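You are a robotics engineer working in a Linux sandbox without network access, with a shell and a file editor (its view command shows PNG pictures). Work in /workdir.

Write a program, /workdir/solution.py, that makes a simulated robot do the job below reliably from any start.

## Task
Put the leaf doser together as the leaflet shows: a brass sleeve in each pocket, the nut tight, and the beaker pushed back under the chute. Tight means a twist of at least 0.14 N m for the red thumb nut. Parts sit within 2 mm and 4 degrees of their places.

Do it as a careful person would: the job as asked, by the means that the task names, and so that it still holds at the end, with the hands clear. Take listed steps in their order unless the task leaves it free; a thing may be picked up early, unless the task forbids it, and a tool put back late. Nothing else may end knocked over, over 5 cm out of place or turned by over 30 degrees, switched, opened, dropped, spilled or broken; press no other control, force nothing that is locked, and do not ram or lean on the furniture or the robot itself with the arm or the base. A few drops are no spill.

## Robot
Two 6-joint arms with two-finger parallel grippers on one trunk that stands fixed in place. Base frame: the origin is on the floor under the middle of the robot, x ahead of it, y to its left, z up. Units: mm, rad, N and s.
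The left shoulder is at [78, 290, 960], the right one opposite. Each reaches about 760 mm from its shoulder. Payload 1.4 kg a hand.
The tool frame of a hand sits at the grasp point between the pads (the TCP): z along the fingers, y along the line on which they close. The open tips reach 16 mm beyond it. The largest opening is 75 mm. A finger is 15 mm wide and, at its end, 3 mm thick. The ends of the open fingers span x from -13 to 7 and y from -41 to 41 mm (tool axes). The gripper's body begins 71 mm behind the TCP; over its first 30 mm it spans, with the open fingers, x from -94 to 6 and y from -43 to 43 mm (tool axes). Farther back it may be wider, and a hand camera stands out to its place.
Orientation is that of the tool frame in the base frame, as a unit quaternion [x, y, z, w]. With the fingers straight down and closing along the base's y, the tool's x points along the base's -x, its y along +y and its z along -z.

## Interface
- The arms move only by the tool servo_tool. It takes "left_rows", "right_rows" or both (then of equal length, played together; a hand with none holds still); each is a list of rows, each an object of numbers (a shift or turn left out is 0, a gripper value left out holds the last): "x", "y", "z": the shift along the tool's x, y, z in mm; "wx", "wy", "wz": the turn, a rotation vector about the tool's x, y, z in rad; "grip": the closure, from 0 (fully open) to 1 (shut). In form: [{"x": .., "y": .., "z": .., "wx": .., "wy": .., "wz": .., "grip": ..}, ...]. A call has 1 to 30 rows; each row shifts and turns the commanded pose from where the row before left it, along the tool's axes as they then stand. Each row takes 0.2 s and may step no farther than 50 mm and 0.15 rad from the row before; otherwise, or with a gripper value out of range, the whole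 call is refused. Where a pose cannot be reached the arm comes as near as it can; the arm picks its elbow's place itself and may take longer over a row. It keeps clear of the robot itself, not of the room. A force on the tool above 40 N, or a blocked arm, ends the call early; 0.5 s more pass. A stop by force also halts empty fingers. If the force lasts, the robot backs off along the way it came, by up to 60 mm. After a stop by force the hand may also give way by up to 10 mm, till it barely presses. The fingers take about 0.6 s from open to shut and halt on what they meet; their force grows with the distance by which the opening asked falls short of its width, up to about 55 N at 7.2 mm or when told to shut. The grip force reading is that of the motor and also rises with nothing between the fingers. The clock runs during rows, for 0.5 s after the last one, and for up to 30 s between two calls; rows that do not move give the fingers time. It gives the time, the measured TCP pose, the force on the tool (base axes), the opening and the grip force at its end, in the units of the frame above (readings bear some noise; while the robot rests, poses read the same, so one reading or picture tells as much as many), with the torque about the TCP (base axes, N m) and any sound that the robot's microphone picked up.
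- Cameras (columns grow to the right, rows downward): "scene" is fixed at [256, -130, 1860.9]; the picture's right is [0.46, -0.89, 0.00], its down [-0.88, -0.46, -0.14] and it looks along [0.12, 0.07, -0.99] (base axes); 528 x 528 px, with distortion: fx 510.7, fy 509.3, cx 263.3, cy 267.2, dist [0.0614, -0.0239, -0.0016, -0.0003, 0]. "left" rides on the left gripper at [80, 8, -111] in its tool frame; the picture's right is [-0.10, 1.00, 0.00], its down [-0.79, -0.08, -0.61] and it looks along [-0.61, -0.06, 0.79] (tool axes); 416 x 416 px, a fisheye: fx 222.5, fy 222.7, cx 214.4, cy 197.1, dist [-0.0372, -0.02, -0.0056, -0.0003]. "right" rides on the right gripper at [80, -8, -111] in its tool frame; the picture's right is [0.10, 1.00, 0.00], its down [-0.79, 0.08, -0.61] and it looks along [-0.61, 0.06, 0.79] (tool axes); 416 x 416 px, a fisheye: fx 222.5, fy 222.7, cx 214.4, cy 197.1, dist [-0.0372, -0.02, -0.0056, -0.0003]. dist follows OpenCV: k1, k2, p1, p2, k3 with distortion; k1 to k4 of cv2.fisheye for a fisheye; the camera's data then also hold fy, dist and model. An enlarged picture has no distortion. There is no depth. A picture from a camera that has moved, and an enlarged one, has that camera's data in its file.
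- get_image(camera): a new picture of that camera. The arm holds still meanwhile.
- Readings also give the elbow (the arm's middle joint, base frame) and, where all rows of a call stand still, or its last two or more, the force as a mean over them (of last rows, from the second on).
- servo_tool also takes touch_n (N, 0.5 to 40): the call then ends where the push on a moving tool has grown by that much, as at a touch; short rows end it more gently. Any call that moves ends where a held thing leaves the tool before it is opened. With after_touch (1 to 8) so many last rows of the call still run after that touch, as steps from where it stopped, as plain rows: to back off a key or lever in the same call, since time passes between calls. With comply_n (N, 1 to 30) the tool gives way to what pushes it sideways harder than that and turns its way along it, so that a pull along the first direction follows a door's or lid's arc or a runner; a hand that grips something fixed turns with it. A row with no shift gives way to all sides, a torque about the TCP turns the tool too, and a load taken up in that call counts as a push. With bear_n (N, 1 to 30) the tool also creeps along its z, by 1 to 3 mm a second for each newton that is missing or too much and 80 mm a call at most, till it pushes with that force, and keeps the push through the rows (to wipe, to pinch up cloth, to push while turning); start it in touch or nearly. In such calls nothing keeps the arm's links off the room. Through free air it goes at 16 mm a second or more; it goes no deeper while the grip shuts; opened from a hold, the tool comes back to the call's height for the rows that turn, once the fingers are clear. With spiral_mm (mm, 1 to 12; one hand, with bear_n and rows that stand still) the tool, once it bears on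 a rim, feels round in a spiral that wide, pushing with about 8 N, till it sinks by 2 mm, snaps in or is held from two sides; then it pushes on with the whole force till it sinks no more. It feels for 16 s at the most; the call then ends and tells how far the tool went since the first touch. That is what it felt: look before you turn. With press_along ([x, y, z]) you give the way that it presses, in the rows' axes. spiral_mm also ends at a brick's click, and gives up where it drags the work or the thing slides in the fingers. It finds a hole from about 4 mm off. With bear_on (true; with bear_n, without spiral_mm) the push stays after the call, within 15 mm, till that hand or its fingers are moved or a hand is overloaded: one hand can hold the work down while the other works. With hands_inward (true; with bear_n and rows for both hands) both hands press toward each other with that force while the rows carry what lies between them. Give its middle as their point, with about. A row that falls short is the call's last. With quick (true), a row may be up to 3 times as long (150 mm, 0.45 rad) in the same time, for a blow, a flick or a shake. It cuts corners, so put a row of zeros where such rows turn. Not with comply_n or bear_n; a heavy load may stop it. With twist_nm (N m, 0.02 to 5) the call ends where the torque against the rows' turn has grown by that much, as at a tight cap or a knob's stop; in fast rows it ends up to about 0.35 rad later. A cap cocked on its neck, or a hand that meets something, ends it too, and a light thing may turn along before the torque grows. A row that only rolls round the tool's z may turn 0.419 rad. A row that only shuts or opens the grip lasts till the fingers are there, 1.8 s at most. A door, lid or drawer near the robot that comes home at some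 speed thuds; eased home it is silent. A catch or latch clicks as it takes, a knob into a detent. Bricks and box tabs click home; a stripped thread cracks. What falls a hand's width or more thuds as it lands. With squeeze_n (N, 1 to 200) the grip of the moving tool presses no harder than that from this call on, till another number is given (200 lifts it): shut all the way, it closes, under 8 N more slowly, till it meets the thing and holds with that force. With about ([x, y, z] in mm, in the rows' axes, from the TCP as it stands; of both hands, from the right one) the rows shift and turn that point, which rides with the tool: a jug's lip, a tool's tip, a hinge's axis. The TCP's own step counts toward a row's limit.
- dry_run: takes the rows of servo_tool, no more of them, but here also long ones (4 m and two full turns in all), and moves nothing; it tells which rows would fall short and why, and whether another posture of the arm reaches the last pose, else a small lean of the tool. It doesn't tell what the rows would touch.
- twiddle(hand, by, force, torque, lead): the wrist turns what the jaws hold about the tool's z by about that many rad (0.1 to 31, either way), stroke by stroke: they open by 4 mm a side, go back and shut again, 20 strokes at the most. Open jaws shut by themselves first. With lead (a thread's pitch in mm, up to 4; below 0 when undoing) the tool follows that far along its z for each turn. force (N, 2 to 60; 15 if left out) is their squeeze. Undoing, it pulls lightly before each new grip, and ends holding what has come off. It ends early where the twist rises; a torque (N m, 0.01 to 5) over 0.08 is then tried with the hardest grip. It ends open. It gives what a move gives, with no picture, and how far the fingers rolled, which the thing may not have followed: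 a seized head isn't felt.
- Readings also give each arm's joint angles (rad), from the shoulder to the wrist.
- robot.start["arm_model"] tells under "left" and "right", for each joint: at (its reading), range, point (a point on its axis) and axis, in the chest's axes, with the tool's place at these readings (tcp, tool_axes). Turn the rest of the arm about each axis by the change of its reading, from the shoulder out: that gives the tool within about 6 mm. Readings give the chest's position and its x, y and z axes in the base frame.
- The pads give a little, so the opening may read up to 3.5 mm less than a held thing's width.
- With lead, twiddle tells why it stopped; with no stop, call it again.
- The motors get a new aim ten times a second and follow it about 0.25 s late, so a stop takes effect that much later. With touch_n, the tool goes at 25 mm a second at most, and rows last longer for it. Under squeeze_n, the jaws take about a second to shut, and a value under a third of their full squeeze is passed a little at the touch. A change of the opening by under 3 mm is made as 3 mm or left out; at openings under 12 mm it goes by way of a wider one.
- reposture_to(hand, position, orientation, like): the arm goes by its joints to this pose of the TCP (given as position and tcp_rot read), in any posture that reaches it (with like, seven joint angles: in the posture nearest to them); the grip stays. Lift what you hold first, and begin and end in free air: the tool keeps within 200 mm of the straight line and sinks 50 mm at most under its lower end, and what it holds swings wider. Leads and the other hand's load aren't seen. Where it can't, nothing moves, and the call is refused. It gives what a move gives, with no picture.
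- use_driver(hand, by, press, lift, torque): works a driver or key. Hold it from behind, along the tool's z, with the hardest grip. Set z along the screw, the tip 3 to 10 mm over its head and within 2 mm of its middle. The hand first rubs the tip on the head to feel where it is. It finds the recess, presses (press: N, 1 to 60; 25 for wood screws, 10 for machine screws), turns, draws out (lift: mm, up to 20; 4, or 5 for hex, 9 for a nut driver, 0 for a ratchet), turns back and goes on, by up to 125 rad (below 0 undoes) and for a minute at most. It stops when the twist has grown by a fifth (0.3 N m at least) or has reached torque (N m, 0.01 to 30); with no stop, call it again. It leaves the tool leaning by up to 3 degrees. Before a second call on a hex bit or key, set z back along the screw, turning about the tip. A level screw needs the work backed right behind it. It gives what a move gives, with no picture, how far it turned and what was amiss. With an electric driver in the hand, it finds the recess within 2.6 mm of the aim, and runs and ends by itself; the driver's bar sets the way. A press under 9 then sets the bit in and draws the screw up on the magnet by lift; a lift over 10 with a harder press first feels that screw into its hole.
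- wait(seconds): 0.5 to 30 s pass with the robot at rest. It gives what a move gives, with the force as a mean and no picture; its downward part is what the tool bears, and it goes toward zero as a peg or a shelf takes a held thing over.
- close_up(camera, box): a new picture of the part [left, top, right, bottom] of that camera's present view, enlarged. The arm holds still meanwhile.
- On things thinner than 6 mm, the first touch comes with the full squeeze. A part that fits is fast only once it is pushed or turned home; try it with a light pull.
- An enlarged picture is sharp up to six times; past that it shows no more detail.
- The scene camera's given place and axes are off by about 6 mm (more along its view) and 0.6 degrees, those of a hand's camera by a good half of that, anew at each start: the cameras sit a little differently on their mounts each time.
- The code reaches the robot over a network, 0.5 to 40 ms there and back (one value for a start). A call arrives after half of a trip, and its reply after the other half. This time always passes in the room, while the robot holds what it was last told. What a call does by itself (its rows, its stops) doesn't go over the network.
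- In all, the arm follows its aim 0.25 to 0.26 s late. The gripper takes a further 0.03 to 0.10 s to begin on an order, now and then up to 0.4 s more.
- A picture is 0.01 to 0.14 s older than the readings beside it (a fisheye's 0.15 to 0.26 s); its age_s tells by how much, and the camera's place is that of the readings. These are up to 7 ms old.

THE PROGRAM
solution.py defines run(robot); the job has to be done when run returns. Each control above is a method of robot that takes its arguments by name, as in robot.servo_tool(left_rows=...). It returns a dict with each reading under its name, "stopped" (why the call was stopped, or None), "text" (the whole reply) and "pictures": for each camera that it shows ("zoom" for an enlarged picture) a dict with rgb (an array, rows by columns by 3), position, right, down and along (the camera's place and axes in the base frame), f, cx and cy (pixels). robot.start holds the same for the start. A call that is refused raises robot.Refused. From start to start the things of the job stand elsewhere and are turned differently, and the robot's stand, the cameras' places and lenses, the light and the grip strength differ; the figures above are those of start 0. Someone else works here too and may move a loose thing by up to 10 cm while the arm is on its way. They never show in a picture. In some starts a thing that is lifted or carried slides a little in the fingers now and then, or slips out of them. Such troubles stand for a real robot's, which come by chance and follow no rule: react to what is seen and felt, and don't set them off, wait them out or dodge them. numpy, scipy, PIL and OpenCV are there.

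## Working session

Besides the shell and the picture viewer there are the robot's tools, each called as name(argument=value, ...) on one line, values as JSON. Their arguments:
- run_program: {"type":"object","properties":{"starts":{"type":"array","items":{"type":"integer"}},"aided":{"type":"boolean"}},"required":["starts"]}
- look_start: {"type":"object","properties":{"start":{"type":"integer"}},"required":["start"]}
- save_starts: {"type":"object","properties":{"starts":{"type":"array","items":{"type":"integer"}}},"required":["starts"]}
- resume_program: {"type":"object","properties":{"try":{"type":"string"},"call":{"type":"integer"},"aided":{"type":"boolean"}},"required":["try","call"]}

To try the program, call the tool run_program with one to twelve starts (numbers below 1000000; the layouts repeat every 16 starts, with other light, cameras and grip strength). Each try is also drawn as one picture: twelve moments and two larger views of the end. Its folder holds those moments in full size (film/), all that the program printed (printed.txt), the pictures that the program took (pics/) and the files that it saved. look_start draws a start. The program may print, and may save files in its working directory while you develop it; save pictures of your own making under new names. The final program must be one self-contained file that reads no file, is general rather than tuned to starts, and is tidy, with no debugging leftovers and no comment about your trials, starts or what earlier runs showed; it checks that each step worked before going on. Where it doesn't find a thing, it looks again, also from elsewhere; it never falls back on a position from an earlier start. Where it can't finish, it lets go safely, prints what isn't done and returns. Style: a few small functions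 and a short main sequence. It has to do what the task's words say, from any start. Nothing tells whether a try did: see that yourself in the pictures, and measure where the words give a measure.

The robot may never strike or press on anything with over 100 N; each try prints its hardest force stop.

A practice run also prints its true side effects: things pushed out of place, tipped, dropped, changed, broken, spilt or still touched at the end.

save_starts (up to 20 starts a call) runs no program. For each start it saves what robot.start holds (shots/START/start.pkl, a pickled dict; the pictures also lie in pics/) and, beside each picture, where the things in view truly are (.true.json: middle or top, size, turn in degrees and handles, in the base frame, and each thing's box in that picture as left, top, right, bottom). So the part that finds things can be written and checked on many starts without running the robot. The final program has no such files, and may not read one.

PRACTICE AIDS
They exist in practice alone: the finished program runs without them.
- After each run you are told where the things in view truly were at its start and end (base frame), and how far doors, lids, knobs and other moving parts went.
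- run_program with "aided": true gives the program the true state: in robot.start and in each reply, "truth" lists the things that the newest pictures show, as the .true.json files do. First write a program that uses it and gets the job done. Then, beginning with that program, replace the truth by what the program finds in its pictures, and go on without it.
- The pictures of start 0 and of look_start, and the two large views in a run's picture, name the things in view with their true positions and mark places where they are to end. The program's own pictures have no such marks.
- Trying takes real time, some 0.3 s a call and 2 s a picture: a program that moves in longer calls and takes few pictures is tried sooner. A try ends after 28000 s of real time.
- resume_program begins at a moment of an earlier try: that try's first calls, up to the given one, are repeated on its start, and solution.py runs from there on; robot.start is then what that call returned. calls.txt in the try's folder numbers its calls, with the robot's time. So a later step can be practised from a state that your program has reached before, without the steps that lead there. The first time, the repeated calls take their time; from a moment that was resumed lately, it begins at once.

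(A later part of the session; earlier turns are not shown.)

```bash
cd /workdir; cat src/c_vision.py src/d_world.py
```

```text
# ------------------------------------------------------------------ vision

RANDOM = np.random.default_rng(0)


def camera_pose(picture):
    T = shift(*picture['position'])
    T[:3, :3] = Rotation.from_matrix(np.c_[picture['right'], picture['down'], picture['along']]).as_matrix()
    return T


def raw_pixels(lens, points):
    """Where points in a camera's frame lie in its plain, distorted picture."""
    K = np.array([[lens['f'], 0, lens['cx']], [0, lens['fy'], lens['cy']], [0, 0, 1.]])
    model = cv2.fisheye if lens['model'] == 'fisheye' else cv2
    points = np.c_[points[:, :2], points[:, Z].clip(1)]
    return model.projectPoints(points[None], np.zeros(3), np.zeros(3), K, np.array(lens['dist'], float))[0].reshape(-1, 2)


class View:
    """An enlarged picture and its gradients."""

    def __init__(self, picture):
        self.rgb, self.f, self.centre = picture['rgb'], picture['f'], np.array([picture['cx'], picture['cy']])
        self.size = np.array(self.rgb.shape[1::-1])
        red, green, blue = cv2.split(cv2.GaussianBlur(np.sqrt(self.rgb.astype(np.float32) / 255 + 0.02), (0, 0), 1))
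        channels = np.dstack([(red + green + blue) / 3, 1.5 * (red - green), 0.6 * (red + green) - 1.2 * blue])
        self.gx, self.gy = (cv2.Sobel(channels, cv2.CV_32F, dx, 1 - dx, scale=1 / 8) for dx in (1, 0))
        self.maps = {}

    def pixels(self, points):
        return self.f * points[:, :2] / points[:, 2:].clip(1) + self.centre

    def shows(self, points):
        u = self.pixels(points)
        return (points[:, Z] > 15) & (u > 3).all(1) & (u < self.size - 4).all(1)

    def edge_maps(self, cell):
        """Coarse maps of edge strength, one for each of twelve directions."""
        if cell not in self.maps:
            xx, xy, yy = ((a * b).sum(2) for a, b in ((self.gx, self.gx), (self.gx, self.gy), (self.gy, self.gy)))
            maps = []
            for c, s in zip(np.cos(angles(24)[:12]).tolist(), np.sin(angles(24)[:12]).tolist()):
                across = abs(c * c * xx + 2 * c * s * xy + s * s * yy)
                strength = (np.sqrt(across) - 2 * np.sqrt(abs(xx + yy - across)) - 0.002).clip(0)
                strength = cv2.dilate(strength / (strength + 0.008), np.ones((cell | 1, cell | 1), np.uint8))
                maps.append(cv2.GaussianBlur(strength, (0, 0), 0.6 * cell)[::cell, ::cell])
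            self.maps[cell] = np.array(maps) - 0.7 * cv2.GaussianBlur(np.mean(maps, 0), (0, 0), 3)
        return self.maps[cell]

    def peaks(self, u, normals, span):
        """Offsets and strengths of the four best edges along each normal."""
        offsets = np.arange(-span, span + .1, 0.5)
        at = (u[:, None] + normals[:, None] * offsets[:, None]).astype(np.float32)
        gx, gy = (cv2.remap(g, at, None, cv2.INTER_LINEAR) for g in (self.gx, self.gy))
        nx, ny = normals.T[..., None, None]
        across, along = norm(gx * nx + gy * ny, axis=2), norm(gx * ny - gy * nx, axis=2)
        a, b, c = across[:, :-2], across[:, 1:-1], across[:, 2:]
        strength = (b - 1.5 * along[:, 1:-1] - 0.002).clip(0) * ((b > a) & (b >= c))
        exact = offsets[1:-1] + np.clip(0.25 * (a - c) / np.minimum(a - 2 * b + c, -1e-9), -1, 1)
        best = np.argsort(-strength, 1)[:, :4]
        exact, strength = np.take_along_axis(exact, best, 1), np.take_along_axis(strength, best, 1)
        return exact, strength / (strength + 0.01)


def mosaic(whole, tiles):
    """One picture, as sharp as the tiles, of the part of the whole picture that they cover."""
    f = np.median([tile['f'] for tile in tiles])
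    boxes = np.array([(np.array([(0, 0), tile['rgb'].shape[1::-1]]) - (tile['cx'], tile['cy'])) * f / tile['f']
                      for tile in tiles])
    centre, size = -boxes.min((0, 1)), tuple(np.ptp(boxes, axis=(0, 1)).astype(int))

    def warp(picture, image):
        k = f / picture['f']
        return cv2.warpAffine(image.astype(np.float32), np.c_[k * np.eye(2), centre - k * np.array(
            [picture['cx'], picture['cy']])], size, borderValue=0)
    rgb = warp(whole, whole['rgb'])
    for tile in tiles:
        part, covered = warp(tile, tile['rgb']), warp(tile, np.ones(tile['rgb'].shape[:2])) > 0.999
        rgb[covered] = part[covered] * np.median((rgb[covered][::9] + 1) / (part[covered][::9] + 1))
    return dict(rgb=rgb, f=f, cx=centre[X], cy=centre[Y])


def outline(view, shape, C, covers=(), most=400):
    """The edge samples that show of a shape at pose C in the camera: points, pixels, normals."""
    points, tangents = shape.edges(inv(C)[:3, 3])
    k = np.flatnonzero(view.shows(carry(C, points)))
    k = k[::len(k) // (2 * most) + 1]
    for other, T in [(shape, C), *covers]:
        k = k[~other.hides(carry(inv(T) @ C, points[k]), inv(T)[:3, 3])]
    u = view.pixels(carry(C, points[k]))
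    along = view.pixels(carry(C, points[k] + 0.1 * tangents[k])) - u
    length = norm(along, axis=1) + 1e-9
    even = np.flatnonzero(np.diff(np.floor(np.cumsum(np.minimum(1, length * 12 * C[Z, 3] / view.f))), prepend=0))
    even = even[np.unique(u[even] // 2.5 @ (1, 4096), return_index=True)[1]]
    return points[k][even], u[even], (along[:, ::-1] * (-1, 1) / length[:, None])[even]


def agreement(view, shape, C, covers):
    """The share of the outline that the picture bears out, with weight on its weakest direction."""
    _, u, normals = outline(view, shape, C, covers)
    if len(u) < 10:
        return 0
    offsets, strengths = view.peaks(u, normals, 3)
    support = (strengths * np.exp(-0.5 * (offsets / 1.2) ** 2)).max(1)
    ways = (normals @ [np.cos(angles(16)[:8]), np.sin(angles(16)[:8])]) ** 4
    return (support.sum() / (len(u) + 10) + (support @ ways / (ways.sum(0) + 4)).min()) / 2


def skin_pixels(view, shape, C, covers=(), most=60):
    points = carry(C, shape.skin[::len(shape.skin) // (2 * most) + 1])
    points = points[view.shows(points)]
    for other, T in [(shape, C), *covers]:
        points = points[~other.hides(carry(inv(T), points), inv(T)[:3, 3])]
    return view.pixels(points)


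def gather(maps, u, cell, half):
    """The sum of each map at its pixel, for all shifts of up to half cells."""
    total = np.zeros((2 * half + 1, 2 * half + 1), np.float32)
    for grid, (x, y) in zip(maps, (np.round(u / cell).astype(int) - half).tolist()):
        window = grid[max(y, 0):y + 2 * half + 1, max(x, 0):x + 2 * half + 1]
        total[max(-y, 0):, max(-x, 0):][:len(window), :window.shape[1]] += window
    return total


def slide(view, shape, C, reach, cell, covers=(), colour=None):
    """Shifts the outline by up to reach pixels: the best score, and the ray to the shape's middle there."""
    _, u, normals = outline(view, shape, C, covers, 160)
    half, maps = int(reach / cell) + 1, view.edge_maps(cell)
    ways = np.round(np.arctan2(normals[:, Y], normals[:, X]) / np.pi * 12).astype(int) % 12
    scores = gather([maps[way] for way in ways], u, cell, half) / (len(u) + 10)
    if colour is not None:
        u = skin_pixels(view, shape, C, covers, 30)
        scores *= np.minimum(1, 2 * gather([colour[::cell, ::cell]] * len(u), u, cell, half) / (len(u) + 1))
    ray = carry(C, shape.middle)[0]
    offset = np.array(np.unravel_index(scores.argmax(), scores.shape)[::-1]) - half
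    return scores.max(), ray + np.r_[offset * cell * ray[Z] / view.f, 0]


def refine(views, shape, C, prior, info, covers, stages=((12, 30), (6, 12), (4, 1))):
    """Draws a pose onto the edges near it: the pose, what the pictures tell of it, and its score."""
    for span, starts in stages:
        rows = []
        for view in views:
            points, u, normals = outline(view, shape, C, covers)
            if len(u) > 5:
                depth = carry(C, points)[:, 2:]
                pull = np.c_[normals * view.f, ((view.centre - u) * normals).sum(1)] / depth @ C[:3, :3]
                rows.append((np.c_[pull, np.cross(points, pull)], *view.peaks(u, normals, span)))
        if not rows:
            return C, 0 * info, 0
        J, offsets, strengths = (np.vstack(column) for column in zip(*rows))
        error, squares = between(prior, C), (J[:, :, None] * J[:, None]).reshape(-1, 36)
        x = RANDOM.normal(size=(starts, 6)) @ np.linalg.cholesky(inv(J.T @ J / len(J) * (7 / span) ** 2 + info)).T
        x[0] = 0
        for sigma in np.r_[np.geomspace(span / 4, 0.9, 7), [0.9] * 3]:
            support = strengths * np.exp(-0.5 * ((offsets - (x @ J.T)[..., None]) / sigma) ** 2)
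            weights = 1 / (support.sum(2) + 0.3) / (8 * sigma ** 2)
            H = (weights * support.sum(2) @ squares).reshape(-1, 6, 6)
            x = np.linalg.solve(H + info, (weights * (support * offsets).sum(2) @ J - info @ error)[..., None])[..., 0]
        scores = support.max(2).sum(1) / (len(J) + 10)
        best = np.argmax(scores - 0.004 * ((x + error) @ info * (x + error)).sum(1))
        C = C @ step(x[best])
    return C, H[best], scores[best]


def fit(views, shape, prior, doubt, covers=()):
    """The pose in the camera that suits the pictures and a prior with the covariance doubt."""
    info, root = inv(doubt), np.linalg.cholesky(doubt)
    guesses = [prior @ step(root @ x) for x in RANDOM.normal(size=(14, 6))]
    reach = 4 * np.std([views[0].pixels(carry(C, shape.middle))[0] for C in guesses], axis=0).max()
    starts = [prior]
    if reach > 12:
        slid = [(*slide(views[0], shape, C, min(reach, 200), 3 if reach < 70 else 5, covers), C)
                for C in [prior] + guesses]
        starts += [swing(carry(C, shape.middle)[0], ray) @ C for _, ray, C in sorted(slid, key=lambda s: -s[0])[:3]]
    fits = [refine(views, shape, C, prior, info, covers) for C in starts]
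    return max(fits, key=lambda one: one[2] - 0.004 * between(prior, one[0]) @ info @ between(prior, one[0]))
# ------------------------------------------------------------- the bench

# Hue (degrees), saturation and value of each part, once the board is balanced to BOARD_COLOUR.
BOARD_COLOUR = np.array([130, 96, 74])
COLOURS = {
    'lid': ((200, 245), (.25, 1), (.1, 9)), 'wheel': ((-60, 300), (0, .36), (.6, 9)),
    'cover': ((-60, 300), (0, .2), (.25, 1.5)), 'nut': ((-15, 11), (.45, 1), (.1, 9)),
    'beaker': ((33, 55), (.52, 1), (.2, 9)), 'hopper': ((-60, 60), (0, .42), (0, 9)),
    'chute': ((9, 26), (.55, 1), (.08, 9)), 'sleeve': ((23, 42), (.56, 1), (.08, 9)),
}
COUNTS = dict.fromkeys(COLOURS, 1) | {'sleeve': len(POCKETS)}
# The two (r, z) corners on which a part lies when it has fallen over.
FLANKS = {'sleeve': ((14.9, 0), (14.9, 30)), 'chute': ((14.2, 8), (16, 34)), 'nut': ((15, 0), (15.2, 31)),
          'hopper': ((15.7, 3), (40, 73)), 'beaker': ((21.5, 0), (21.5, 42))}


def lying(kind):
    (r0, z0), (r1, z1) = FLANKS[kind]
    T = spin(Y, np.arctan2(z1 - z0, r1 - r0)) @ shift(-r0, 0, -z0)
    return shift(-carry(T, SHAPES[kind].middle)[0, X]) @ T


def rests(kind):
    """The ways in which a part may rest on a level top."""
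    yaws = {'wheel': angles(30)[:6], 'cover': angles(36)}.get(kind, [0])
    found = list(spin(Z, yaws) @ shift(-SHAPES[kind].middle[X]))
    if kind in FLANKS:
        found += list(spin(Z, angles(24)[:12 if kind == 'sleeve' else 24]) @ lying(kind))
        found += [shift(z=2 * SHAPES[kind].middle[Z]) @ spin(X, np.pi)] * (kind != 'sleeve')
    return found


class Thing:
    def __init__(self, kind, pose):
        self.kind, self.shape, self.pose = kind, SHAPES[kind], pose
        self.mounted = False

    @property
    def middle(self):
        return carry(self.pose, self.shape.middle)[0]

    def doubt(self, across, up, lean, yaw):
        """A covariance in the thing's own axes, from sigmas in the room's axes about its middle."""
        R = self.pose[:3, :3].T
        A = np.block([[R, np.cross(np.eye(3), self.shape.middle) @ R], [0 * R, R]])
        return A @ spread(across, across, up, lean, lean, yaw) @ A.T

    @property
    def points(self):
        return carry(self.pose, self.shape.points)

    def distance(self, points):
        return self.shape.distance(carry(inv(self.pose), points))


class Sight:
    """An enlarged picture, where it was taken from, and what stands in front of the bench in it."""

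    def __init__(self, view, camera, covers=()):
        self.view, self.camera, self.covers = view, camera, list(covers)

    def covered_by(self, things, target):
        """The shapes, with their poses in the camera, that may hide some of the target."""
        def in_front(thing):
            a, b = thing.middle - self.camera[:3, 3], target.middle - self.camera[:3, 3]
            aside = norm(a - b * np.clip(a @ b / (b @ b), 0, 1))
            return thing.kind not in ('table', 'board', 'robot') and aside < thing.shape.radius + target.shape.radius
        return self.covers + [(thing.shape, inv(self.camera) @ thing.pose) for thing in things
                              if thing is not target and thing.kind not in target.kind and in_front(thing)]

    def colours(self, board):
        points = carry(inv(self.camera) @ board.pose, [
            (x, y, 0) for x in range(-110, 110, 15) for y in range(-350, 350, 15) if abs(y) > 90])
        x, y = self.view.pixels(points[self.view.shows(points)]).astype(int).T
        gain = BOARD_COLOUR / np.median(self.view.rgb[y, x] + 1., 0) if len(x) > 20 else 1.2
        hsv = cv2.cvtColor(cv2.GaussianBlur(np.float32(self.view.rgb * gain / 255), (0, 0), 1), cv2.COLOR_RGB2HSV)
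        hsv[..., 0] = (hsv[..., 0] + 60) % 360 - 60
        return hsv


class Bench:
    """The table with all that is known to be on it."""

    def __init__(self, pose):
        self.pose = pose
        self.stand, self.board, self.table = (Thing(kind, pose) for kind in ('stand', 'board', 'table'))
        self.fixtures, self.parts = [self.stand, self.board, self.table, Thing('robot', np.eye(4))], []

    def things(self, but=None):
        return [thing for thing in self.fixtures + self.parts if thing is not but]

    def all(self, kind):
        return [part for part in self.parts if part.kind == kind]

    def level(self, points):
        """The height of the top below each point."""
        x, y, _ = carry(inv(self.pose), points).T

        def over(xs, ys):
            return (x > xs[0]) & (x < xs[1]) & (y > ys[0]) & (y < ys[1])
        return BOARD_TOP + np.select([over(BASE_X, BASE_Y), over(BOARD_X, BOARD_Y), over(TABLE_X, TABLE_Y)],
                                     [BASE_TOP, 0, -BOARD], -BOARD - 0.5)

    def footing(self, part):
        """The heights of the tops on which a part may bear."""
        points = part.points
        feet = points[points[:, Z] < points[:, Z].min() + (10 if tilt(part.pose) < 1 else 3)][::4]
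        return np.unique([self.level(feet + (x, y, 0)) for x in (-2, 2) for y in (-2, 2)])

    def doubt(self, part, across):
        flat = len(self.footing(part)) == 1
        return part.doubt(across, *((0.7, 0.005 if tilt(part.pose) < 1 else 0.05) if flat else (5, 0.15)), 0.12)

    def spots(self, spacing):
        points = carry(self.pose, [(x, y, 0) for x in np.arange(TABLE_X[0] + 20, 330, spacing)
                                   for y in np.arange(TABLE_Y[0] + 60, TABLE_Y[1] - 30, spacing)])
        return np.c_[points[:, :2], self.level(points)]

    def candidates(self, sight, kind, mask, spots):
        """Rough poses at which edges and colour speak for the part, the best first."""
        view, camera, shape, found = sight.view, sight.camera, SHAPES[kind], []
        for spot in spots:
            ray = carry(inv(camera), spot + (0, 0, shape.middle[Z]))
            scale, (x, y) = view.f / ray[0, Z], view.pixels(ray)[0].astype(int)
            wide = int(scale * (50 + shape.radius / 2))
            if not view.shows(ray)[0] or mask[max(y - wide, 0):y + wide, max(x - wide, 0):x + wide].sum() < 0.3 * (
                    scale * shape.radius) ** 2:
                continue
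            for T in shift(*spot) @ rests(kind):
                score, ray = slide(view, shape, inv(camera) @ T, 45 * scale, 3, (), mask)
                ray, middle = camera[:3, :3] @ ray, carry(T, shape.middle)[0]
                lift = self.level(camera[:3, 3] + ray * (middle[Z] - camera[Z, 3]) / ray[Z])[0] - spot[Z]
                found.append((score, shift(*(camera[:3, 3] + ray * (middle[Z] + lift - camera[Z, 3]) / ray[Z]
                                             - middle)) @ T))
        return sorted(found, key=lambda pair: -pair[0])

    def fits_in(self, part):
        """Whether the part is on the table and clear of all else that is known."""
        points = carry(part.pose, part.shape.skin[::5])
        return self.table.distance(np.r_[part.middle[:2], BOARD_TOP - 25])[0] < 8 and all(
            np.mean(other.distance(points) < 1) < 0.25 and norm(other.middle - part.middle) > 20
            for other in self.things(part) if other.kind not in ('table', 'board'))

    def settle(self, part, eye):
        """Moves a part along the line of sight until it bears on the top."""
        ray, points = (part.middle - eye) / norm(part.middle - eye), part.points[::3]

        def misfit(t):
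            return abs((points[:, Z] + t * ray[Z] - self.level(points + t * ray)).min()) + 0.05 * abs(t)
        part.pose = shift(*ray * min(np.arange(-25, 25), key=misfit)) @ part.pose

    def judge(self, sight, part, mask):
        """Fits a rough pose to the picture and scores it; a fallen part needs the better evidence."""
        covers = sight.covered_by(self.things(), part)
        for _ in range(2):
            C = fit([sight.view], part.shape, inv(sight.camera) @ part.pose, self.doubt(part, 2), covers)[0]
            part.pose = sight.camera @ C
            if len(self.footing(part)) == 1:
                break
            self.settle(part, sight.camera[:3, 3])
        x, y = skin_pixels(sight.view, part.shape, C, covers).astype(int).T
        colour = min(1, (3 if part.kind == 'hopper' else 2) * mask[y, x].sum() / (len(x) + 3))
        return agreement(sight.view, part.shape, C, covers) * colour * (0.75 if tilt(part.pose) > 2.2 else 1)

    def missing(self):
        return [kind for kind in COUNTS if len(self.all(kind)) < COUNTS[kind]]

    def search(self, sight):
        """Adds the missing parts that the picture shows."""
        hsv = sight.colours(self.board)
        for kind in self.missing():
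            mask = cv2.inRange(hsv, *np.array(COLOURS[kind], np.float32).T.copy()) / np.float32(255)
            for thing in self.things():
                if thing.kind not in ('table', 'board', 'stand', 'robot'):
                    corners = sight.view.pixels(carry(inv(sight.camera) @ thing.pose, thing.shape.points))
                    cv2.fillConvexPoly(mask, cv2.convexHull(corners.astype(np.int32)), 0)
            wanted, judged = COUNTS[kind] - len(self.all(kind)), []
            for rough, T in self.candidates(sight, kind, mask, self.spots(70)):
                part = Thing(kind, T)
                near = [other for _, other in judged if norm(other.middle - part.middle) < 15]
                if rough > 0.1 and len(judged) < 4 + 5 * wanted and len(near) < 4 and self.fits_in(part):
                    if all(norm(other.pose[:3, Z] - T[:3, Z]) > 0.3 or kind in ('wheel', 'cover') for other in near):
                        judged.append((self.judge(sight, part, mask), part))
            for score, part in sorted(judged, key=lambda pair: -pair[0]):
                part.score = score
                if score > 0.36 and len(self.all(kind)) < COUNTS[kind] and self.fits_in(part):
                    self.parts.append(part)
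            self.judged = getattr(self, 'judged', {}) | {kind: judged}


def locate(sight, shape, poses, reach, cell):
    """Of these poses, each shifted level by up to reach pixels, the one that the picture shows best."""
    def tried(T):
        C = inv(sight.camera) @ T
        score, ray = slide(sight.view, shape, C, reach, cell)
        ray, middle = sight.camera[:3, :3] @ ray, carry(T, shape.middle)[0]
        return score, shift(*(sight.camera[:3, 3] + ray * (middle[Z] - sight.camera[Z, 3]) / ray[Z] - middle)) @ T
    return max(map(tried, poses), key=lambda pair: pair[0])[1]
```

```bash
cd /workdir; cat src/e_arm.py src/f_plan.py
```

```text
# ---------------------------------------------------------------- the arms

READY, PARKED = np.array([0.2, -0.3, 1.7, 1.2, 0, 0]), np.array([1.8, -0.4, 1.9, 1.3, 0, 0])
FULL_GAP, BACK_OFF, UP = 75, 42, np.array([0, 0, 1.])
FOREARM = [(x, 0, CRANK) for x in (120, 180, FORE)]
# How far the joints trail their aims when they turn down and up.
LAGS = np.array([[-4, -17, -10, -15, -8, -7], [4, 14, 8, 8, 7, 8]]) / 1000
# The readings' errors: offset, give under weight and scale of each joint, then the shifts of shoulder and tool.
ERROR_DOUBT = spread(.015, .035, .05, .035, .03, .03, 0, .002, .005, .01, .01, .006, *[.01] * 6, 12, 12, 3, 2, 2, 3)
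ERROR_DRIFT = np.array([.002, .003, .004, .005, .005, .005])


class Arm:
    """One arm: its moves, and what it has learned of its own errors."""

    def __init__(self, robot, name):
        self.robot, self.name, self.side = robot, name, SIDES[name]
        self.lens, self.hand = robot.start['pictures'][name], make_hand(SIDES[name])
        self.radii = np.r_[self.hand[:, 3], [48] * len(FOREARM)]
        self.note(robot.start)
        self.aim = links(self.side, self.q)[-1]
        self.mount = inv(self.aim) @ camera_pose(self.lens)
        self.errors, self.doubt, self.lags = np.zeros(len(ERROR_DOUBT)), ERROR_DOUBT.copy(), LAGS.copy()
        self.held, self.grasp = None, None

    def note(self, reply):
        q = np.array(reply[self.name + '_joint angles'])[[0, 1, 3, 4, 5, 6]] - (0, 0, 0, 0, TURN / 4, 0)
        self.q, self.gap = q * (-self.side, 1, 1, 1, self.side, -self.side), reply[self.name + '_finger_gap']
        self.reply = reply

    def misreading(self, q, errors):
        return errors[..., :6] + errors[..., 6:12] * weight_torques(self.side, q) + errors[..., 12:18] * (
            q - (0, 0.5, 1.5, 0.6, 0, 0))

    def tool_at(self, q, errors=None):
        """Where the tool truly is at these joint readings."""
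        e = self.errors if errors is None else errors
        return shift(*e.T[18:21]) @ links(self.side, q + self.misreading(q, e))[-1] @ shift(*e.T[21:])

    def joints_for(self, T):
        """The joint readings at which the tool is truly at T."""
        q = solve(self.side, shift(*-self.errors[18:21]) @ T @ shift(*-self.errors[21:]))
        return q - self.misreading(q - self.errors[:6], self.errors)

    @property
    def tool(self):
        return self.tool_at(self.q)

    @property
    def camera(self):
        return self.tool @ self.mount

    def clearances(self, q, gap, things, load=np.zeros((0, 3))):
        """For each posture, how far each sphere of hand, forearm and load is from the things."""
        frames, tool = links(self.side, q), self.tool_at(q)
        hand = self.hand[:, :3] + np.multiply.outer(gap, np.outer(self.hand[:, 4], (0, 1, 0)))
        points = np.concatenate([carry(tool, hand), carry(frames[2], FOREARM), carry(tool, load)], 1)
        nearest = np.full(points.shape[:2], 100.)
        for thing in things:
            near = ((points - thing.middle) ** 2).sum(2) < (thing.shape.radius + 90) ** 2
            nearest[near] = np.minimum(nearest[near], thing.distance(points[near]))
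        nearest[:, :len(self.radii)] -= self.radii
        return nearest

    def drive(self, aims, gap=None, **options):
        """Plays one row for each set of joint aims; tells why it was stopped, if it was."""
        rows = []
        for T in links(self.side, aims)[-1]:
            six = between(self.aim, T)
            six = np.r_[six[:3].round(1), six[3:].round(3)]
            self.aim = self.aim @ step(six)
            rows.append(dict(zip(('x', 'y', 'z', 'wx', 'wy', 'wz'), six.tolist())))
        if gap is not None:
            rows[0]['grip'] = round(1 - min(gap / FULL_GAP, 1), 3)
        before = self.q
        for first in range(0, len(rows), 30):
            self.note(self.robot.servo_tool(**{self.name + '_rows': rows[first:first + 30]}, **options))
            if self.reply['stopped']:
                self.aim = links(self.side, self.q)[-1]
                break
        self.doubt[:6, :6] += np.diag(ERROR_DRIFT ** 2 * (abs(self.q - before) + 0.1))
        return self.reply['stopped']

    def follow(self, aims, gap=None, **options):
        """Drives through the aims in steps that a row allows, and comes to rest."""
        aims = np.vstack([solve(self.side, self.aim), aims])
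        if not np.isfinite(aims).all():
            raise Trouble('out of reach')
        rows = []
        for a, b in zip(aims, aims[1:]):
            moves = 8 * np.diff(links(self.side, np.linspace(a, b, 9))[-1], axis=0)
            count = max(norm(moves[:, :3, 3], axis=1).max() / 36, norm(moves[:, :3, :3], axis=(1, 2)).max() / 0.18)
            rows += list(np.linspace(a, b, 2 + int(count))[1:])
        stopped = self.drive(np.array(rows + rows[-1:] * 2), gap, **options)
        if stopped:
            raise Trouble(stopped)

    def set_gap(self, gap, **options):
        self.follow([solve(self.side, self.aim)], gap, **options)

    def glide(self, path, **options):
        """Leads the joints along a path, each aim as far ahead as its joint trails; gives what is left to go."""
        lead, aims = solve(self.side, self.aim) - self.q, []
        for last, q in zip([self.q, *path], path):
            lead = np.clip(lead + 8 * (q - last), *self.lags)
            aims.append(q + lead)
        self.follow(aims, **options)
        return path[-1] - self.q

    def line(self, start, offset):
        return self.joints_for(shift(*np.outer(offset, np.linspace(0, 1, 2 + int(norm(offset) / 7)))) @ start)

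    def shift_by(self, offset):
        return self.glide(self.line(self.tool, offset))

    def approach(self, goal, back, free=True):
        """Comes to a tool pose from goal + back after a run-up for every joint, so that their lag is known."""
        q = self.line(goal, back)[::-1]
        ways = np.where(q[-1] - q[3] > -0.006, 1, -1)
        q[:3] -= np.outer((1, 2 / 3, 1 / 3), ways * (0.016 - (q[3] - q[0]) * ways).clip(0))
        left = self.glide(np.vstack([self.line(self.tool, (goal[:3, 3] + back - self.tool[:3, 3]) * 0.7), q[0], q]))
        if free:
            self.lags[(ways + 1) // 2, range(6)] += 0.5 * left.clip(-0.03, 0.03)
            self.lags.sort(0)

    def grip(self, part, grasp, **options):
        self.set_gap(0, **options)
        self.held, self.grasp = part, grasp

    def lift(self):
        """Raises what has been gripped, and learns how far its weight bends the arm."""
        self.lags[:, 1:4] += 0.8 * self.shift_by(BACK_OFF * UP)[1:4]

    def let_go(self, wider=16):
        self.held, self.lags = None, LAGS.copy()
        self.set_gap(self.gap + wider)

    def travel(self, end, things, gap=None):
        """Goes to a posture by the shortest of several arcs that keeps clear of the things."""
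        load = np.zeros((0, 3)) if self.held is None else carry(self.grasp, self.held.shape.points[::15])
        best = (np.inf, None)
        for out, into in product((0, 0.12, 0.3, 0.55, 1), repeat=2):
            corners = np.array([self.q, self.q, end, end])
            corners[1:3, 1:4] += [[out], [into]] * (READY[1:4] - corners[1:3, 1:4])
            q = np.vstack([np.linspace(a, b, 2 + int(abs(b - a).max() / 0.04)) for a, b in zip(corners, corners[1:])])
            room = self.clearances(q, max(self.gap, gap or 0), [t for t in things if t is not self.held], load).min(1)
            steps = abs(np.diff(q, axis=0)).max(1)
            if room.min() > min(5, room[0] - 1, room[-1] - 1):
                best = min(best, (steps @ (1 + ((40 - room[1:]).clip(0) / 12) ** 2), corners[1:]), key=lambda b: b[0])
        if best[1] is None:
            raise Trouble('no free way')
        self.follow(best[1], gap)

    def park(self):
        for q in (np.r_[self.q[0], READY[1:4], self.q[4:]], READY, PARKED):
            self.follow([q * (self.side if q is READY or q is PARKED else 1, 1, 1, 1, 1, 1)])

    def look(self, points, margin=10):
        """An enlarged picture that holds the points, and a margin in mm round them."""
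        points = carry(inv(self.camera), points)
        u, size = raw_pixels(self.lens, points), np.array(self.lens['rgb'].shape[1::-1])
        side = np.clip(np.ptp(u, axis=0).max() + 2 * margin * self.lens['f'] / np.median(norm(points, axis=1)), 70, 300)
        corner = np.clip((u.min(0) + u.max(0) - side) / 2, 0, size - side)
        box = np.r_[corner, corner + side].astype(int).tolist()
        return View(self.robot.close_up(camera=self.name, box=box)['pictures']['zoom'])

    def sight(self, view):
        return Sight(view, self.camera, [(make_fingers(self.gap), inv(self.mount))])

    def find_fingers(self):
        """Learns from the open fingers where the camera sits on the hand."""
        fingers, doubt = make_fingers(self.gap), spread(2.5, 2.5, 2.5, .006, .006, .006)
        self.mount = inv(fit([self.look(self.tool[:3, 3], 48)], fingers, inv(self.mount), doubt)[0])

    def measure(self, views, thing, doubt, things, least=0.3):
        """Fits a thing to pictures just taken, and shares the surprise between the thing and the arm's errors."""
        prior, covers = inv(self.camera) @ thing.pose, self.sight(views[0]).covered_by(things, thing)
        nudged = self.tool_at(self.q, self.errors + 1e-4 * np.eye(len(self.errors))) @ self.mount
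        A = np.array([between(prior, inv(T) @ thing.pose) for T in nudged]).T * 1e4
        S = A @ self.doubt @ A.T + doubt
        C, H, _ = fit(views, thing.shape, prior, S, covers)
        if agreement(views[0], thing.shape, C, covers) < least:
            return False
        gain = self.doubt @ A.T @ inv(S)
        self.errors = self.errors + gain @ between(prior, C)
        self.doubt = self.doubt - gain @ (S - inv(inv(S) + H)) @ gain.T
        if thing.kind in COUNTS:
            thing.pose = self.camera @ C
        return True

    def measure_grasp(self, views, things, sigmas):
        """Finds how the held part lies between the fingers."""
        self.held.pose = self.tool @ self.grasp
        prior, covers = inv(self.mount) @ self.grasp, self.sight(views[0]).covered_by(things, self.held)
        pivot = self.grasp[:3, :3].T
        A = np.block([[pivot, np.cross(np.eye(3), carry(inv(self.grasp), PAD)[0]) @ pivot], [0 * pivot, pivot]])
        C = fit(views, self.held.shape, prior, A @ spread(*sigmas) @ A.T, covers)[0]
        if agreement(views[0], self.held.shape, C, covers) < 0.3:
            return False
        self.grasp = self.mount @ C
        self.held.pose = self.tool @ self.grasp
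        return True
# ---------------------------------------------------------------- planning

PAD = np.array([-1.5, 0, 8])
DOWN = spin(Y, np.pi)
# Where a part is held: x and y of the spot, the height of the fingers' lowest point, the width, the pitches (degrees).
HOLDS = {
    'sleeve': [(0, 0, 13, 29.8, range(-130, 131, 10))],
    'chute': [(0, 0, 27.5, 36, range(-130, 131, 10))],
    'wheel': [(0, 0, 32, 24, range(0, 61, 6))],
    'cover': [(PITCH_CIRCLE, 0, 15, 40, range(0, 61, 6))],
    'nut': [(0, 0, 19, 30.4, range(-130, 131, 10))],
    'hopper': [(0, 39.2, 98, 3, range(-60, 66, 6)), (0, -39.2, 98, 3, range(-60, 66, 6)),
               (0, 0, 14, 31.4, [*range(-120, -59, 10), *range(80, 121, 10)])],
    'lid': [(0, 0, 15, 18, range(-30, 76, 5))],
    'beaker': [(0, 0, 24, 43, range(-130, 131, 10))],
}
# How far above its seat a part is clear of the doser, where the close fit begins, and where it is let go.
DEPTHS = {'chute': (39, 33, 13), 'wheel': (55, 43, 0), 'sleeve': (30, 30, 19), 'cover': (25, 12, 0), 'nut': (12, 12, 10),
          'hopper': (16, 16, 3), 'lid': (8, 8, 0), 'beaker': (0, 0, 0)}


def symmetries(kind):
    turns = spin(Z, angles({'cover': 1, 'wheel': 5}.get(kind, 36)))
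    return np.concatenate([turns, turns @ shift(z=30) @ spin(X, np.pi)]) if kind == 'sleeve' else turns


def grasps(kind):
    """The tool's poses on a part, the gap at which to come, and how awkward each is."""
    found = []
    for x, y, foot, width, pitches in HOLDS[kind]:
        for pitch, yaw in product(np.radians(pitches), {'cover': angles(36), 'wheel': angles(35)[:7]}.get(kind, [0])):
            z = foot + 7.7 * abs(np.cos(pitch)) + 7.1 * abs(np.sin(pitch))
            T = shift(x, y, z) @ spin(Z, yaw) @ spin(Y, -pitch) @ DOWN @ shift(*-PAD)
            found.append((T, min(width + 22, FULL_GAP), (pitch - 0.3) ** 2))
    return (np.array(column) for column in zip(*found))


def way_back(kind, T):
    """The line along which the hand comes to a part and leaves it."""
    return -BACK_OFF * T[..., :3, Z] if kind == 'hopper' else np.zeros_like(T[..., :3, Z]) + (0, 0, BACK_OFF)


def effort(arm, tools, gaps, backs, things):
    """What it costs to work at each tool pose and to come there from tool + back; infinite where it can't be done."""
    costs, k = np.zeros(len(tools)), np.arange(len(tools))
    for share in (0, 1, 0.4):
        q = arm.joints_for(shift(*share * backs[k].T) @ tools[k])
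        k, q = k[slack(q) > 0.07], q[slack(q) > 0.07]
        room = arm.clearances(q, gaps[k], things)
        costs[k] += 0.4 * np.exp(-slack(q) / 0.15) + 0.05 * q[:, 0] ** 2 + 0.01 * np.exp(-room.clip(0) / 6) @ (1 + arm.radii)
        k = k[room.min(1) > 0]
    return np.where(np.isin(np.arange(len(tools)), k), costs, np.inf)


def options(arms, kind, poses, things, lift=0):
    """For each arm and grasp, the least effort over poses that are alike, and which pose that is."""
    holds, gaps, _ = grasps(kind)
    tools = (poses[:, None] @ holds).reshape(-1, 4, 4)
    backs = way_back(kind, tools) if not lift else np.tile((0, 0, lift), (len(tools), 1))
    costs = np.array([effort(arm, tools, np.tile(gaps, len(poses)), backs, things) for arm in arms])
    costs = costs.reshape(len(arms), len(poses), -1)
    return costs.min(1), costs.argmin(1)


def stages(arms, bench, part):
    """Free, level places on which the part can be set down in between."""
    spots, found = bench.spots(30), []
    ring = (part.shape.radius + 8) * np.c_[np.cos(angles(12)), np.sin(angles(12)), np.zeros(12)]
    room = np.min([thing.distance(spots + (0, 0, 15)) for thing in bench.things(part) if thing.kind not in ('table', 'board')], 0)
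    good = [(bench.level(spot + ring) == spot[Z]).all() and spot[Z] <= BOARD_TOP and bench.level(spot - (50, 0, 0))[0] % 1 == 0
            and bench.board.distance(spot + (0, 0, 60))[0] > 59 for spot in spots] & (room > part.shape.radius + 25)
    spots, room = spots[good], room[good]
    for arm, reach in product(arms, (280, 400, 520)):
        away = norm(spots[:, :2] - (60, 300 * arm.side), axis=1)
        found.append(np.argmin(abs(away - reach) - room.clip(0, 120) + 0.1 * norm(spots - part.middle, axis=1)))
    ways = [T for T in rests(part.kind) if tilt(T) < 2.2]
    return [shift(*spot) @ T for spot in spots[np.unique(found)] for T in ways]


def plan(arms, bench, part, seats):
    """The first leg of the easiest way to a seat: arm, tool pose, gap, and where to set the part down if not there."""
    kind, others, alike = part.kind, bench.things(part), symmetries(part.kind)
    holds, gaps, awkward = grasps(kind)
    clear, _, release = DEPTHS[kind]
    start, which = options(arms, kind, part.pose @ alike, bench.things())
    goal = options(arms, kind, shift(z=release) @ seats, others, clear - release + BACK_OFF)[0] + awkward
    first, stage = start + goal, None
    if not np.isfinite(first.min()):
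        places = stages(arms, bench, part)
        middle = np.array([options(arms, kind, T @ alike, others + [Thing(kind, T)])[0] for T in places])
        last = (middle + goal).min((1, 2))
        last = np.minimum(last, [2 + ((one + middle).min((1, 2)) + last).min() for one in middle])
        best = np.argmin((start + middle).min((1, 2)) + last)
        first, stage = start + middle[best] + last[best], places[best]
    if not np.isfinite(first.min()):
        raise Trouble(f'no way to take the {kind}')
    a, g = np.unravel_index(first.argmin(), first.shape)
    part.pose = part.pose @ alike[which[a, g]]
    return arms[a], holds[g], gaps[g], stage
```

```bash
cd /workdir; cat src/g_cell.py src/h_job.py dev/hook.py dev/x_job.py dev/fm.py
```

```text
# --------------------------------------------------------------- surveying

def scene_view(robot, camera, points):
    """One sharp picture of the part of the scene that holds the points."""
    lens = robot.start['pictures']['scene']
    size, points = np.array(lens['rgb'].shape[1::-1]), carry(inv(camera), points)
    u, side = raw_pixels(lens, points), int(300 * lens['f'] / np.median(norm(points, axis=1)))
    u = u[(u > 0).all(1) & (u < size).all(1)]
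    corners = np.clip(u.min(0) + np.unique((u - u.min(0)) // (side - 6), axis=0) * (side - 6) - 3, 0, size - side)
    boxes = [(0, 0, *size)] + [(*corner, *corner + side) for corner in corners]
    whole, *tiles = (robot.close_up(camera='scene', box=[int(n) for n in box])['pictures']['zoom'] for box in boxes)
    return View(mosaic(whole, tiles))


def work_space(pose):
    return carry(pose, list(product(range(-180, 261, 20), range(-500, 501, 20), (0, 100))))


def find_bench(robot):
    """The bench with its leaflet, and a scene picture whose camera is placed so as to agree with it."""
    lens, shape = robot.start['pictures']['scene'], SHAPES['stand and board']
    camera = camera_pose(lens)
    whole = View(robot.close_up(camera='scene', box=[0, 0, *lens['rgb'].shape[1::-1]])['pictures']['zoom'])
    guesses = shift(*np.array(list(product((470, 600), (-70, 70), [BOARD_TOP]))).T)[:, None] @ spin(Z, np.linspace(-.2, .2, 9))
    pose = locate(Sight(whole, camera), shape, guesses.reshape(-1, 4, 4), 70, 2)
    view = scene_view(robot, camera, work_space(pose))
    C = fit([view], shape, inv(camera) @ pose, spread(12, 12, 10, .012, .012, .03))[0]
    if agreement(view, shape, C, ()) < 0.3:
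        raise Trouble('the stand is not in sight')
    seen = camera @ C
    bench = Bench(shift(*seen[:2, 3], BOARD_TOP) @ spin(Z, np.arctan2(seen[Y, X], seen[X, X])))
    sight = Sight(view, bench.pose @ inv(C))
    guesses = bench.pose @ shift(230, 0, -BOARD) @ spin(Z, np.linspace(-.7, .7, 29))
    bench.fixtures.append(Thing('leaflet', locate(sight, SHAPES['leaflet'], guesses, 260, 8)))
    return bench, sight


def viewpoint(arm, things, spot, distance, avoid=()):
    """A posture from which the hand camera looks down on a spot, unlike those to avoid."""
    q = RANDOM.uniform((-1.2, -0.6, 0.8, -0.3, -1, -1), (1.2, 1.2, 2.4, 1.4, 1, 1), (4000, 6))
    cameras = arm.tool_at(q) @ arm.mount
    rays = spot - cameras[:, :3, 3]
    away = norm(rays, axis=1)
    sideways = norm(rays / away[:, None] - cameras[:, :3, :3] @ (0, -0.2, 1), axis=1)
    costs = 3 * sideways ** 2 + 4 * np.log(away / distance) ** 2 + rays[:, Z] / away
    costs += sum(np.exp(-norm(q - other, axis=1) ** 2) for other in avoid)
    q = q[np.argsort(costs)[:200]]
    return q[np.argmax(arm.clearances(q, FULL_GAP, things).min(1) > 45)]


def calibrate(arm, bench):
    """Looks at the stand from several postures to learn the arm's errors."""
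    target, postures = Thing('stand and board', bench.pose), []
    for distance in (420, 300, 300):
        postures.append(viewpoint(arm, bench.things(), bench.stand.middle, distance, postures))
        arm.travel(postures[-1], bench.things())
        if not arm.measure([arm.look(bench.stand.points, 30)], target, FIXED, bench.things()):
            print(f'the {arm.name} camera did not make out the stand')
    arm.park()


FIXED = spread(.2, .2, .2, .001, .001, .001)
# ----------------------------------------------------------------- the job

# What each part goes onto, and where it then sits on that.
SEATS = {
    'chute': ('stand', [shift(-PITCH_CIRCLE, 0, DECK_TOP - 39)]),
    'wheel': ('stand', [shift(z=DECK_TOP)]),
    'sleeve': ('wheel', POCKETS),
    'cover': ('stand', [shift(z=142.4)]),
    'nut': ('stand', [shift(z=155)]),
    'hopper': ('cover', [shift(PITCH_CIRCLE, 0, 12)]),
    'lid': ('hopper', [shift(z=107.3)]),
    'beaker': ('stand', [shift(-88, 0, BASE_TOP)]),
}
FIRM, LOOSE = (.4, .2, .4, .008, .015, .008), (2.5, .7, 2.5, .03, .08, .03)


def host_of(bench, kind):
    return next(thing for thing in bench.things() if thing.kind == SEATS[kind][0])


def free_seats(bench, kind):
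    """The poses on its host at which a part may end, all that look alike included."""
    host = host_of(bench, kind)
    taken = [part.pose[:3, 3] for part in bench.all(kind) if part.mounted]
    return np.concatenate([seat @ symmetries(kind) for seat in SEATS[kind][1]
                           if all(norm((host.pose @ seat)[:3, 3] - place) > 35 for place in taken)])


def take(arm, bench, part, hold, gap):
    """Looks at the part from close by, grips it and lifts it."""
    goal = part.pose @ hold
    arm.travel(arm.joints_for(shift(*way_back(part.kind, goal)) @ goal), bench.things(), gap)
    if not arm.measure([arm.look(part.points, 12)], part, bench.doubt(part, 4), bench.things()):
        raise Trouble(f'the {part.kind} is not where it was')
    goal = part.pose @ hold
    back = way_back(part.kind, goal)
    for _ in range(3):
        arm.approach(goal, back)
        if norm(between(arm.tool @ shift(*PAD), goal @ shift(*PAD))[:3]) < 2.2:
            break
    arm.grip(part, shift(y=-carry(inv(arm.tool) @ goal, PAD)[0, Y]) @ inv(arm.tool) @ part.pose, squeeze_n=200)
    arm.lift()


def look_at_fit(arm, bench, host, seat, sigmas, wide=False):
    """Measures the held part and its host; gives the part's pose on its seat."""
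    part = arm.held
    part.pose = arm.tool @ arm.grasp
    views = [arm.look(np.vstack([part.points, carry(host.pose @ seat, part.shape.points)]), 12)]
    if wide:
        views.insert(0, arm.look(bench.stand.points[bench.stand.shape.points[:, Z] > 95]))
    if not arm.measure_grasp(views[::-1], bench.things(), sigmas):
        raise Trouble(f'the {part.kind} is not in the fingers')
    if wide or host is bench.stand:
        arm.measure(views, bench.stand, FIXED, bench.things())
    if host is not bench.stand:
        arm.measure(views, host, host.doubt(0.3, 0.2, 0.003, 0.05 if host.kind == 'wheel' else 0.005), bench.things())
    part.pose = arm.tool @ arm.grasp
    return inv(host.pose @ seat) @ part.pose


def insert(arm, bench):
    part = arm.held
    host, seats, (clear, entry, release) = host_of(bench, part.kind), free_seats(bench, part.kind), DEPTHS[part.kind]
    tools = shift(z=release + 4) @ host.pose @ seats @ inv(arm.grasp)
    costs = effort(arm, tools, np.full(len(tools), arm.gap + 8), np.tile((clear - release + BACK_OFF) * UP, (len(tools), 1)),
                   bench.things(part))
    seat = seats[costs.argmin()]

    def above(height):
        return shift(z=height) @ host.pose @ seat @ inv(arm.grasp)
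    arm.travel(arm.joints_for(above(clear + BACK_OFF)), bench.things())
    arm.approach(above(clear + 14), 28 * UP)
    say('HIGH', six(between(np.eye(4), look_at_fit(arm, bench, host, seat, LOOSE, wide=True))), 'cost', costs.min())
    for attempt in range(6):
        arm.approach(above(entry + 4), (clear - entry + 28) * UP)
        say('HOVER', six(between(np.eye(4), look_at_fit(arm, bench, host, seat, FIRM))))
        goal = above(max(entry - 9, release - 3))
        arm.approach(goal, (clear - entry + 38) * UP, free=False)
        say('read', (arm.tool - goal)[:3, 3], arm.reply[arm.name + '_contact_force'])
        offset = look_at_fit(arm, bench, host, seat, LOOSE)
        say('PROBE', six(between(np.eye(4), offset)))
        if offset[Z, 3] + min(0, 30 * offset[Z, Z]) < entry - 4:
            break
    else:
        raise Trouble(f'the {part.kind} does not go in')
    if release < entry - 12:
        arm.shift_by(above(release - 2)[:3, 3] - arm.tool[:3, 3])
        say('DOWN', (arm.tool - above(0))[:3, 3], arm.reply[arm.name + '_contact_force'])
    arm.let_go()
    part.pose, part.mounted = host.pose @ seat, True
    arm.shift_by(way_back(part.kind, arm.tool))
    arm.measure([arm.look(part.points, 12)], part, part.doubt(.5, 3, .03, .03), bench.things())
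    say('END', six(between(host.pose @ seat, part.pose)))
import sys, pickle, os, time; sys.path.insert(0,'/workdir/dev')
np.set_printoptions(precision=1,suppress=True,linewidth=200)
cv2.setNumThreads(1)
class Spy:
    def __init__(s,robot): s.r=robot; s.start=robot.start; s.Refused=robot.Refused; s.n=0; s.log=[]
    def __getattr__(s,name):
        if name.startswith('__'): raise AttributeError(name)
        def f(**kw):
            r=getattr(s.r,name)(**kw); s.n+=1; DEV['n']=s.n
            s.log.append((s.n,name,kw,{k:v for k,v in r.items() if k not in('pictures','arm_model')}|{'cam':camera_pose(p) for p in r.get('pictures',{}).values()}))
            if r.get('stopped'): say('STOP',r['stopped'])
            return r
        return f
DEV=dict(n=0,k=0,out=[],t=time.process_time())
def say(*a):
    with open('log.txt','a') as f: print('%3d'%DEV['n'],*a,file=f)
def six(e): return np.r_[e[:3],np.degrees(e[3:])]
_fit,_agree=fit,agreement
def fit(views,shape,prior,doubt,covers=()):
    r=_fit(views,shape,prior,doubt,covers); DEV['fit']=(views,shape,prior,doubt,covers,r); return r
def shot(tag):
    views,shape,prior,doubt,covers,(C,H,q)=DEV['fit']; a=_agree(views[0],shape,C,covers); DEV['k']+=1
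    say('  fit',tag,'%.2f'%a,six(between(prior,C)),'sd',six(np.sqrt(np.diag(doubt))),'->',six(np.sqrt(np.diag(inv(H+inv(doubt))))))
    os.makedirs('fits',exist_ok=True); name='fits/%03d_%03d_%s'%(DEV['n'],DEV['k'],tag.replace(' ','_'))
    v=views[-1]; im=np.clip(v.rgb,0,255).astype(np.uint8).copy()
    for x,y in outline(v,shape,C,covers,200)[1]: cv2.circle(im,(int(x*16),int(y*16)),12,(0,255,0),-1,cv2.LINE_AA,4)
    cv2.putText(im,'%d %s %.2f'%(DEV['n'],tag,a),(4,18),0,.6,(255,255,0),2,cv2.LINE_AA); cv2.imwrite(name+'.jpg',im[...,::-1])
    names={id(s):k for k,s in SHAPES.items()}
    pickle.dump(dict(views=[dict(jpg=cv2.imencode('.png',np.clip(v.rgb,0,255).astype(np.uint8))[1],f=v.f,cx=v.centre[0],cy=v.centre[1]) for v in views],kind=names.get(id(shape),'fingers'),prior=prior,doubt=doubt,C=C,H=H,covers=[(names.get(id(s),'fingers'),T) for s,T in covers],**DEV.get('arm',{})),open(name+'.pkl','wb'))
def _wrap(name,tag):
    f=getattr(Arm,name)
    def g(self,*a,**k):
        DEV['arm']=dict(side=self.side,q=self.q,gap=self.gap,mount=self.mount,aim=self.aim,held=self.held and self.held.kind)
        r=f(self,*a,**k); shot(self.name[0]+' '+tag(self,*a)); return r
    setattr(Arm,name,g)
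_wrap('measure',lambda s,v,t,*a:t.kind[:6]); _wrap('measure_grasp',lambda s,*a:'held '+s.held.kind); _wrap('find_fingers',lambda s:'fingers')
def freeze(obj,path):
    class P(pickle.Pickler):
        def persistent_id(s,o):
            if isinstance(o,Spy): return 'ROBOT'
            if isinstance(o,Shape): return next((k for k,v in SHAPES.items() if v is o),None)
            if isinstance(o,type) and o.__name__ in globals() and globals()[o.__name__] is o: return 'class '+o.__name__
            if isinstance(o,View): return 'view'
    P(open(path,'wb')).dump(obj)
def thaw(path,robot=None):
    class U(pickle.Unpickler):
        def persistent_load(s,k): return robot if k=='ROBOT' else None if k=='view' else globals()[k[6:]] if k.startswith('class ') else SHAPES[k]
    return U(open(path,'rb')).load()

_app=Arm.approach
def _approach(self,goal,back,free=True):
    _app(self,goal,back,free); say('  app',(self.tool-goal)[:3,3],'q',(self.q-self.joints_for(goal))*1000,'F',self.reply[self.name+'_contact_force'])
Arm.approach=_approach
def run(robot):
    robot=Spy(robot); cfg=eval(open('/workdir/dev/cfg.txt').read())
    try:
        if robot.start.get('time_s',1)>0:
            import glob; DEV['n']=robot.n=cfg['call']
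            arms,bench,sight,done=thaw(cfg['state'],robot)
            robot.start=pickle.load(open(cfg['start'],'rb'))
            for arm in arms: arm.lags=LAGS.copy()
        else:
            pickle.dump(robot.start,open('start.pkl','wb')); arms=[Arm(robot,n) for n in SIDES]; done=0
            for arm in arms:
                arm.follow([READY*(arm.side,1,1,1,1,1)],FULL_GAP); arm.find_fingers(); arm.park()
            bench,sight=find_bench(robot); say('bench',bench.pose[:3,3],np.degrees(bench.pose[1,0]),time.process_time())
            pickle.dump(dict(rgb=np.clip(sight.view.rgb,0,255).astype(np.uint8),f=sight.view.f,cx=sight.view.centre[0],cy=sight.view.centre[1],camera=sight.camera),open('scene.pkl','wb'))
            bench.search(sight); say('searched',bench.missing(),time.process_time()); bench.judged=None; sight.view=None
            for arm in arms: calibrate(arm,bench)
        for kind in (['chute','wheel']+['sleeve']*5+['cover','nut','hopper','lid','beaker'])[done:cfg['until']]:
            freeze((arms,bench,sight,done),'state%d.pkl'%robot.n); say('=====',kind,done,'%.0f'%time.process_time()); done+=1
            part=min((p for p in bench.all(kind) if not p.mounted),key=lambda p:tilt(p.pose)%np.pi+p.middle[0]/1000)
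            arm,hold,gap,stage=plan(arms,bench,part,host_of(bench,kind).pose@free_seats(bench,kind))
            say('plan',arm.name,'pitch %.0f'%np.degrees(np.arccos(-hold[2,2])),'stage',stage is not None,'%.0f'%time.process_time())
            for other in arms:
                if other is not arm and abs(other.q[0])<1.6: other.park()
            take(arm,bench,part,hold,gap); say('taken',arm.gap,six(between(hold,inv(arm.grasp))))
            freeze((arms,bench,sight,done),'held%d.pkl'%robot.n)
            if kind!='nut': insert(arm,bench)
        freeze((arms,bench,sight,done),'state%d.pkl'%robot.n)
    finally:
        pickle.dump(robot.log,open('log.pkl','wb'))
import sys,glob,cv2,numpy as np
# fm.py run from to [size] : montage of fit overlays
run,a,b=sys.argv[1],int(sys.argv[2]),int(sys.argv[3]); size=int(sys.argv[4]) if len(sys.argv)>4 else 300; pat=sys.argv[5] if len(sys.argv)>5 else ''
F=[f for r in sorted(glob.glob('/workdir/runs/'+run)) for f in sorted(glob.glob(r+'/fits/*%s*.jpg'%pat)) if a<=int(f.split('/')[-1].split('_')[0])<=b]
n=min(len(F),1500//size); I=[cv2.resize(cv2.imread(f),(size,size),interpolation=cv2.INTER_AREA) for f in F[:n*(1300//size)]]; I+=[0*I[0]]*(-len(I)%n)
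cv2.imwrite('/workdir/pics/a.png',np.vstack([np.hstack(I[i:i+n]) for i in range(0,len(I),n)])); print(len(F))
```

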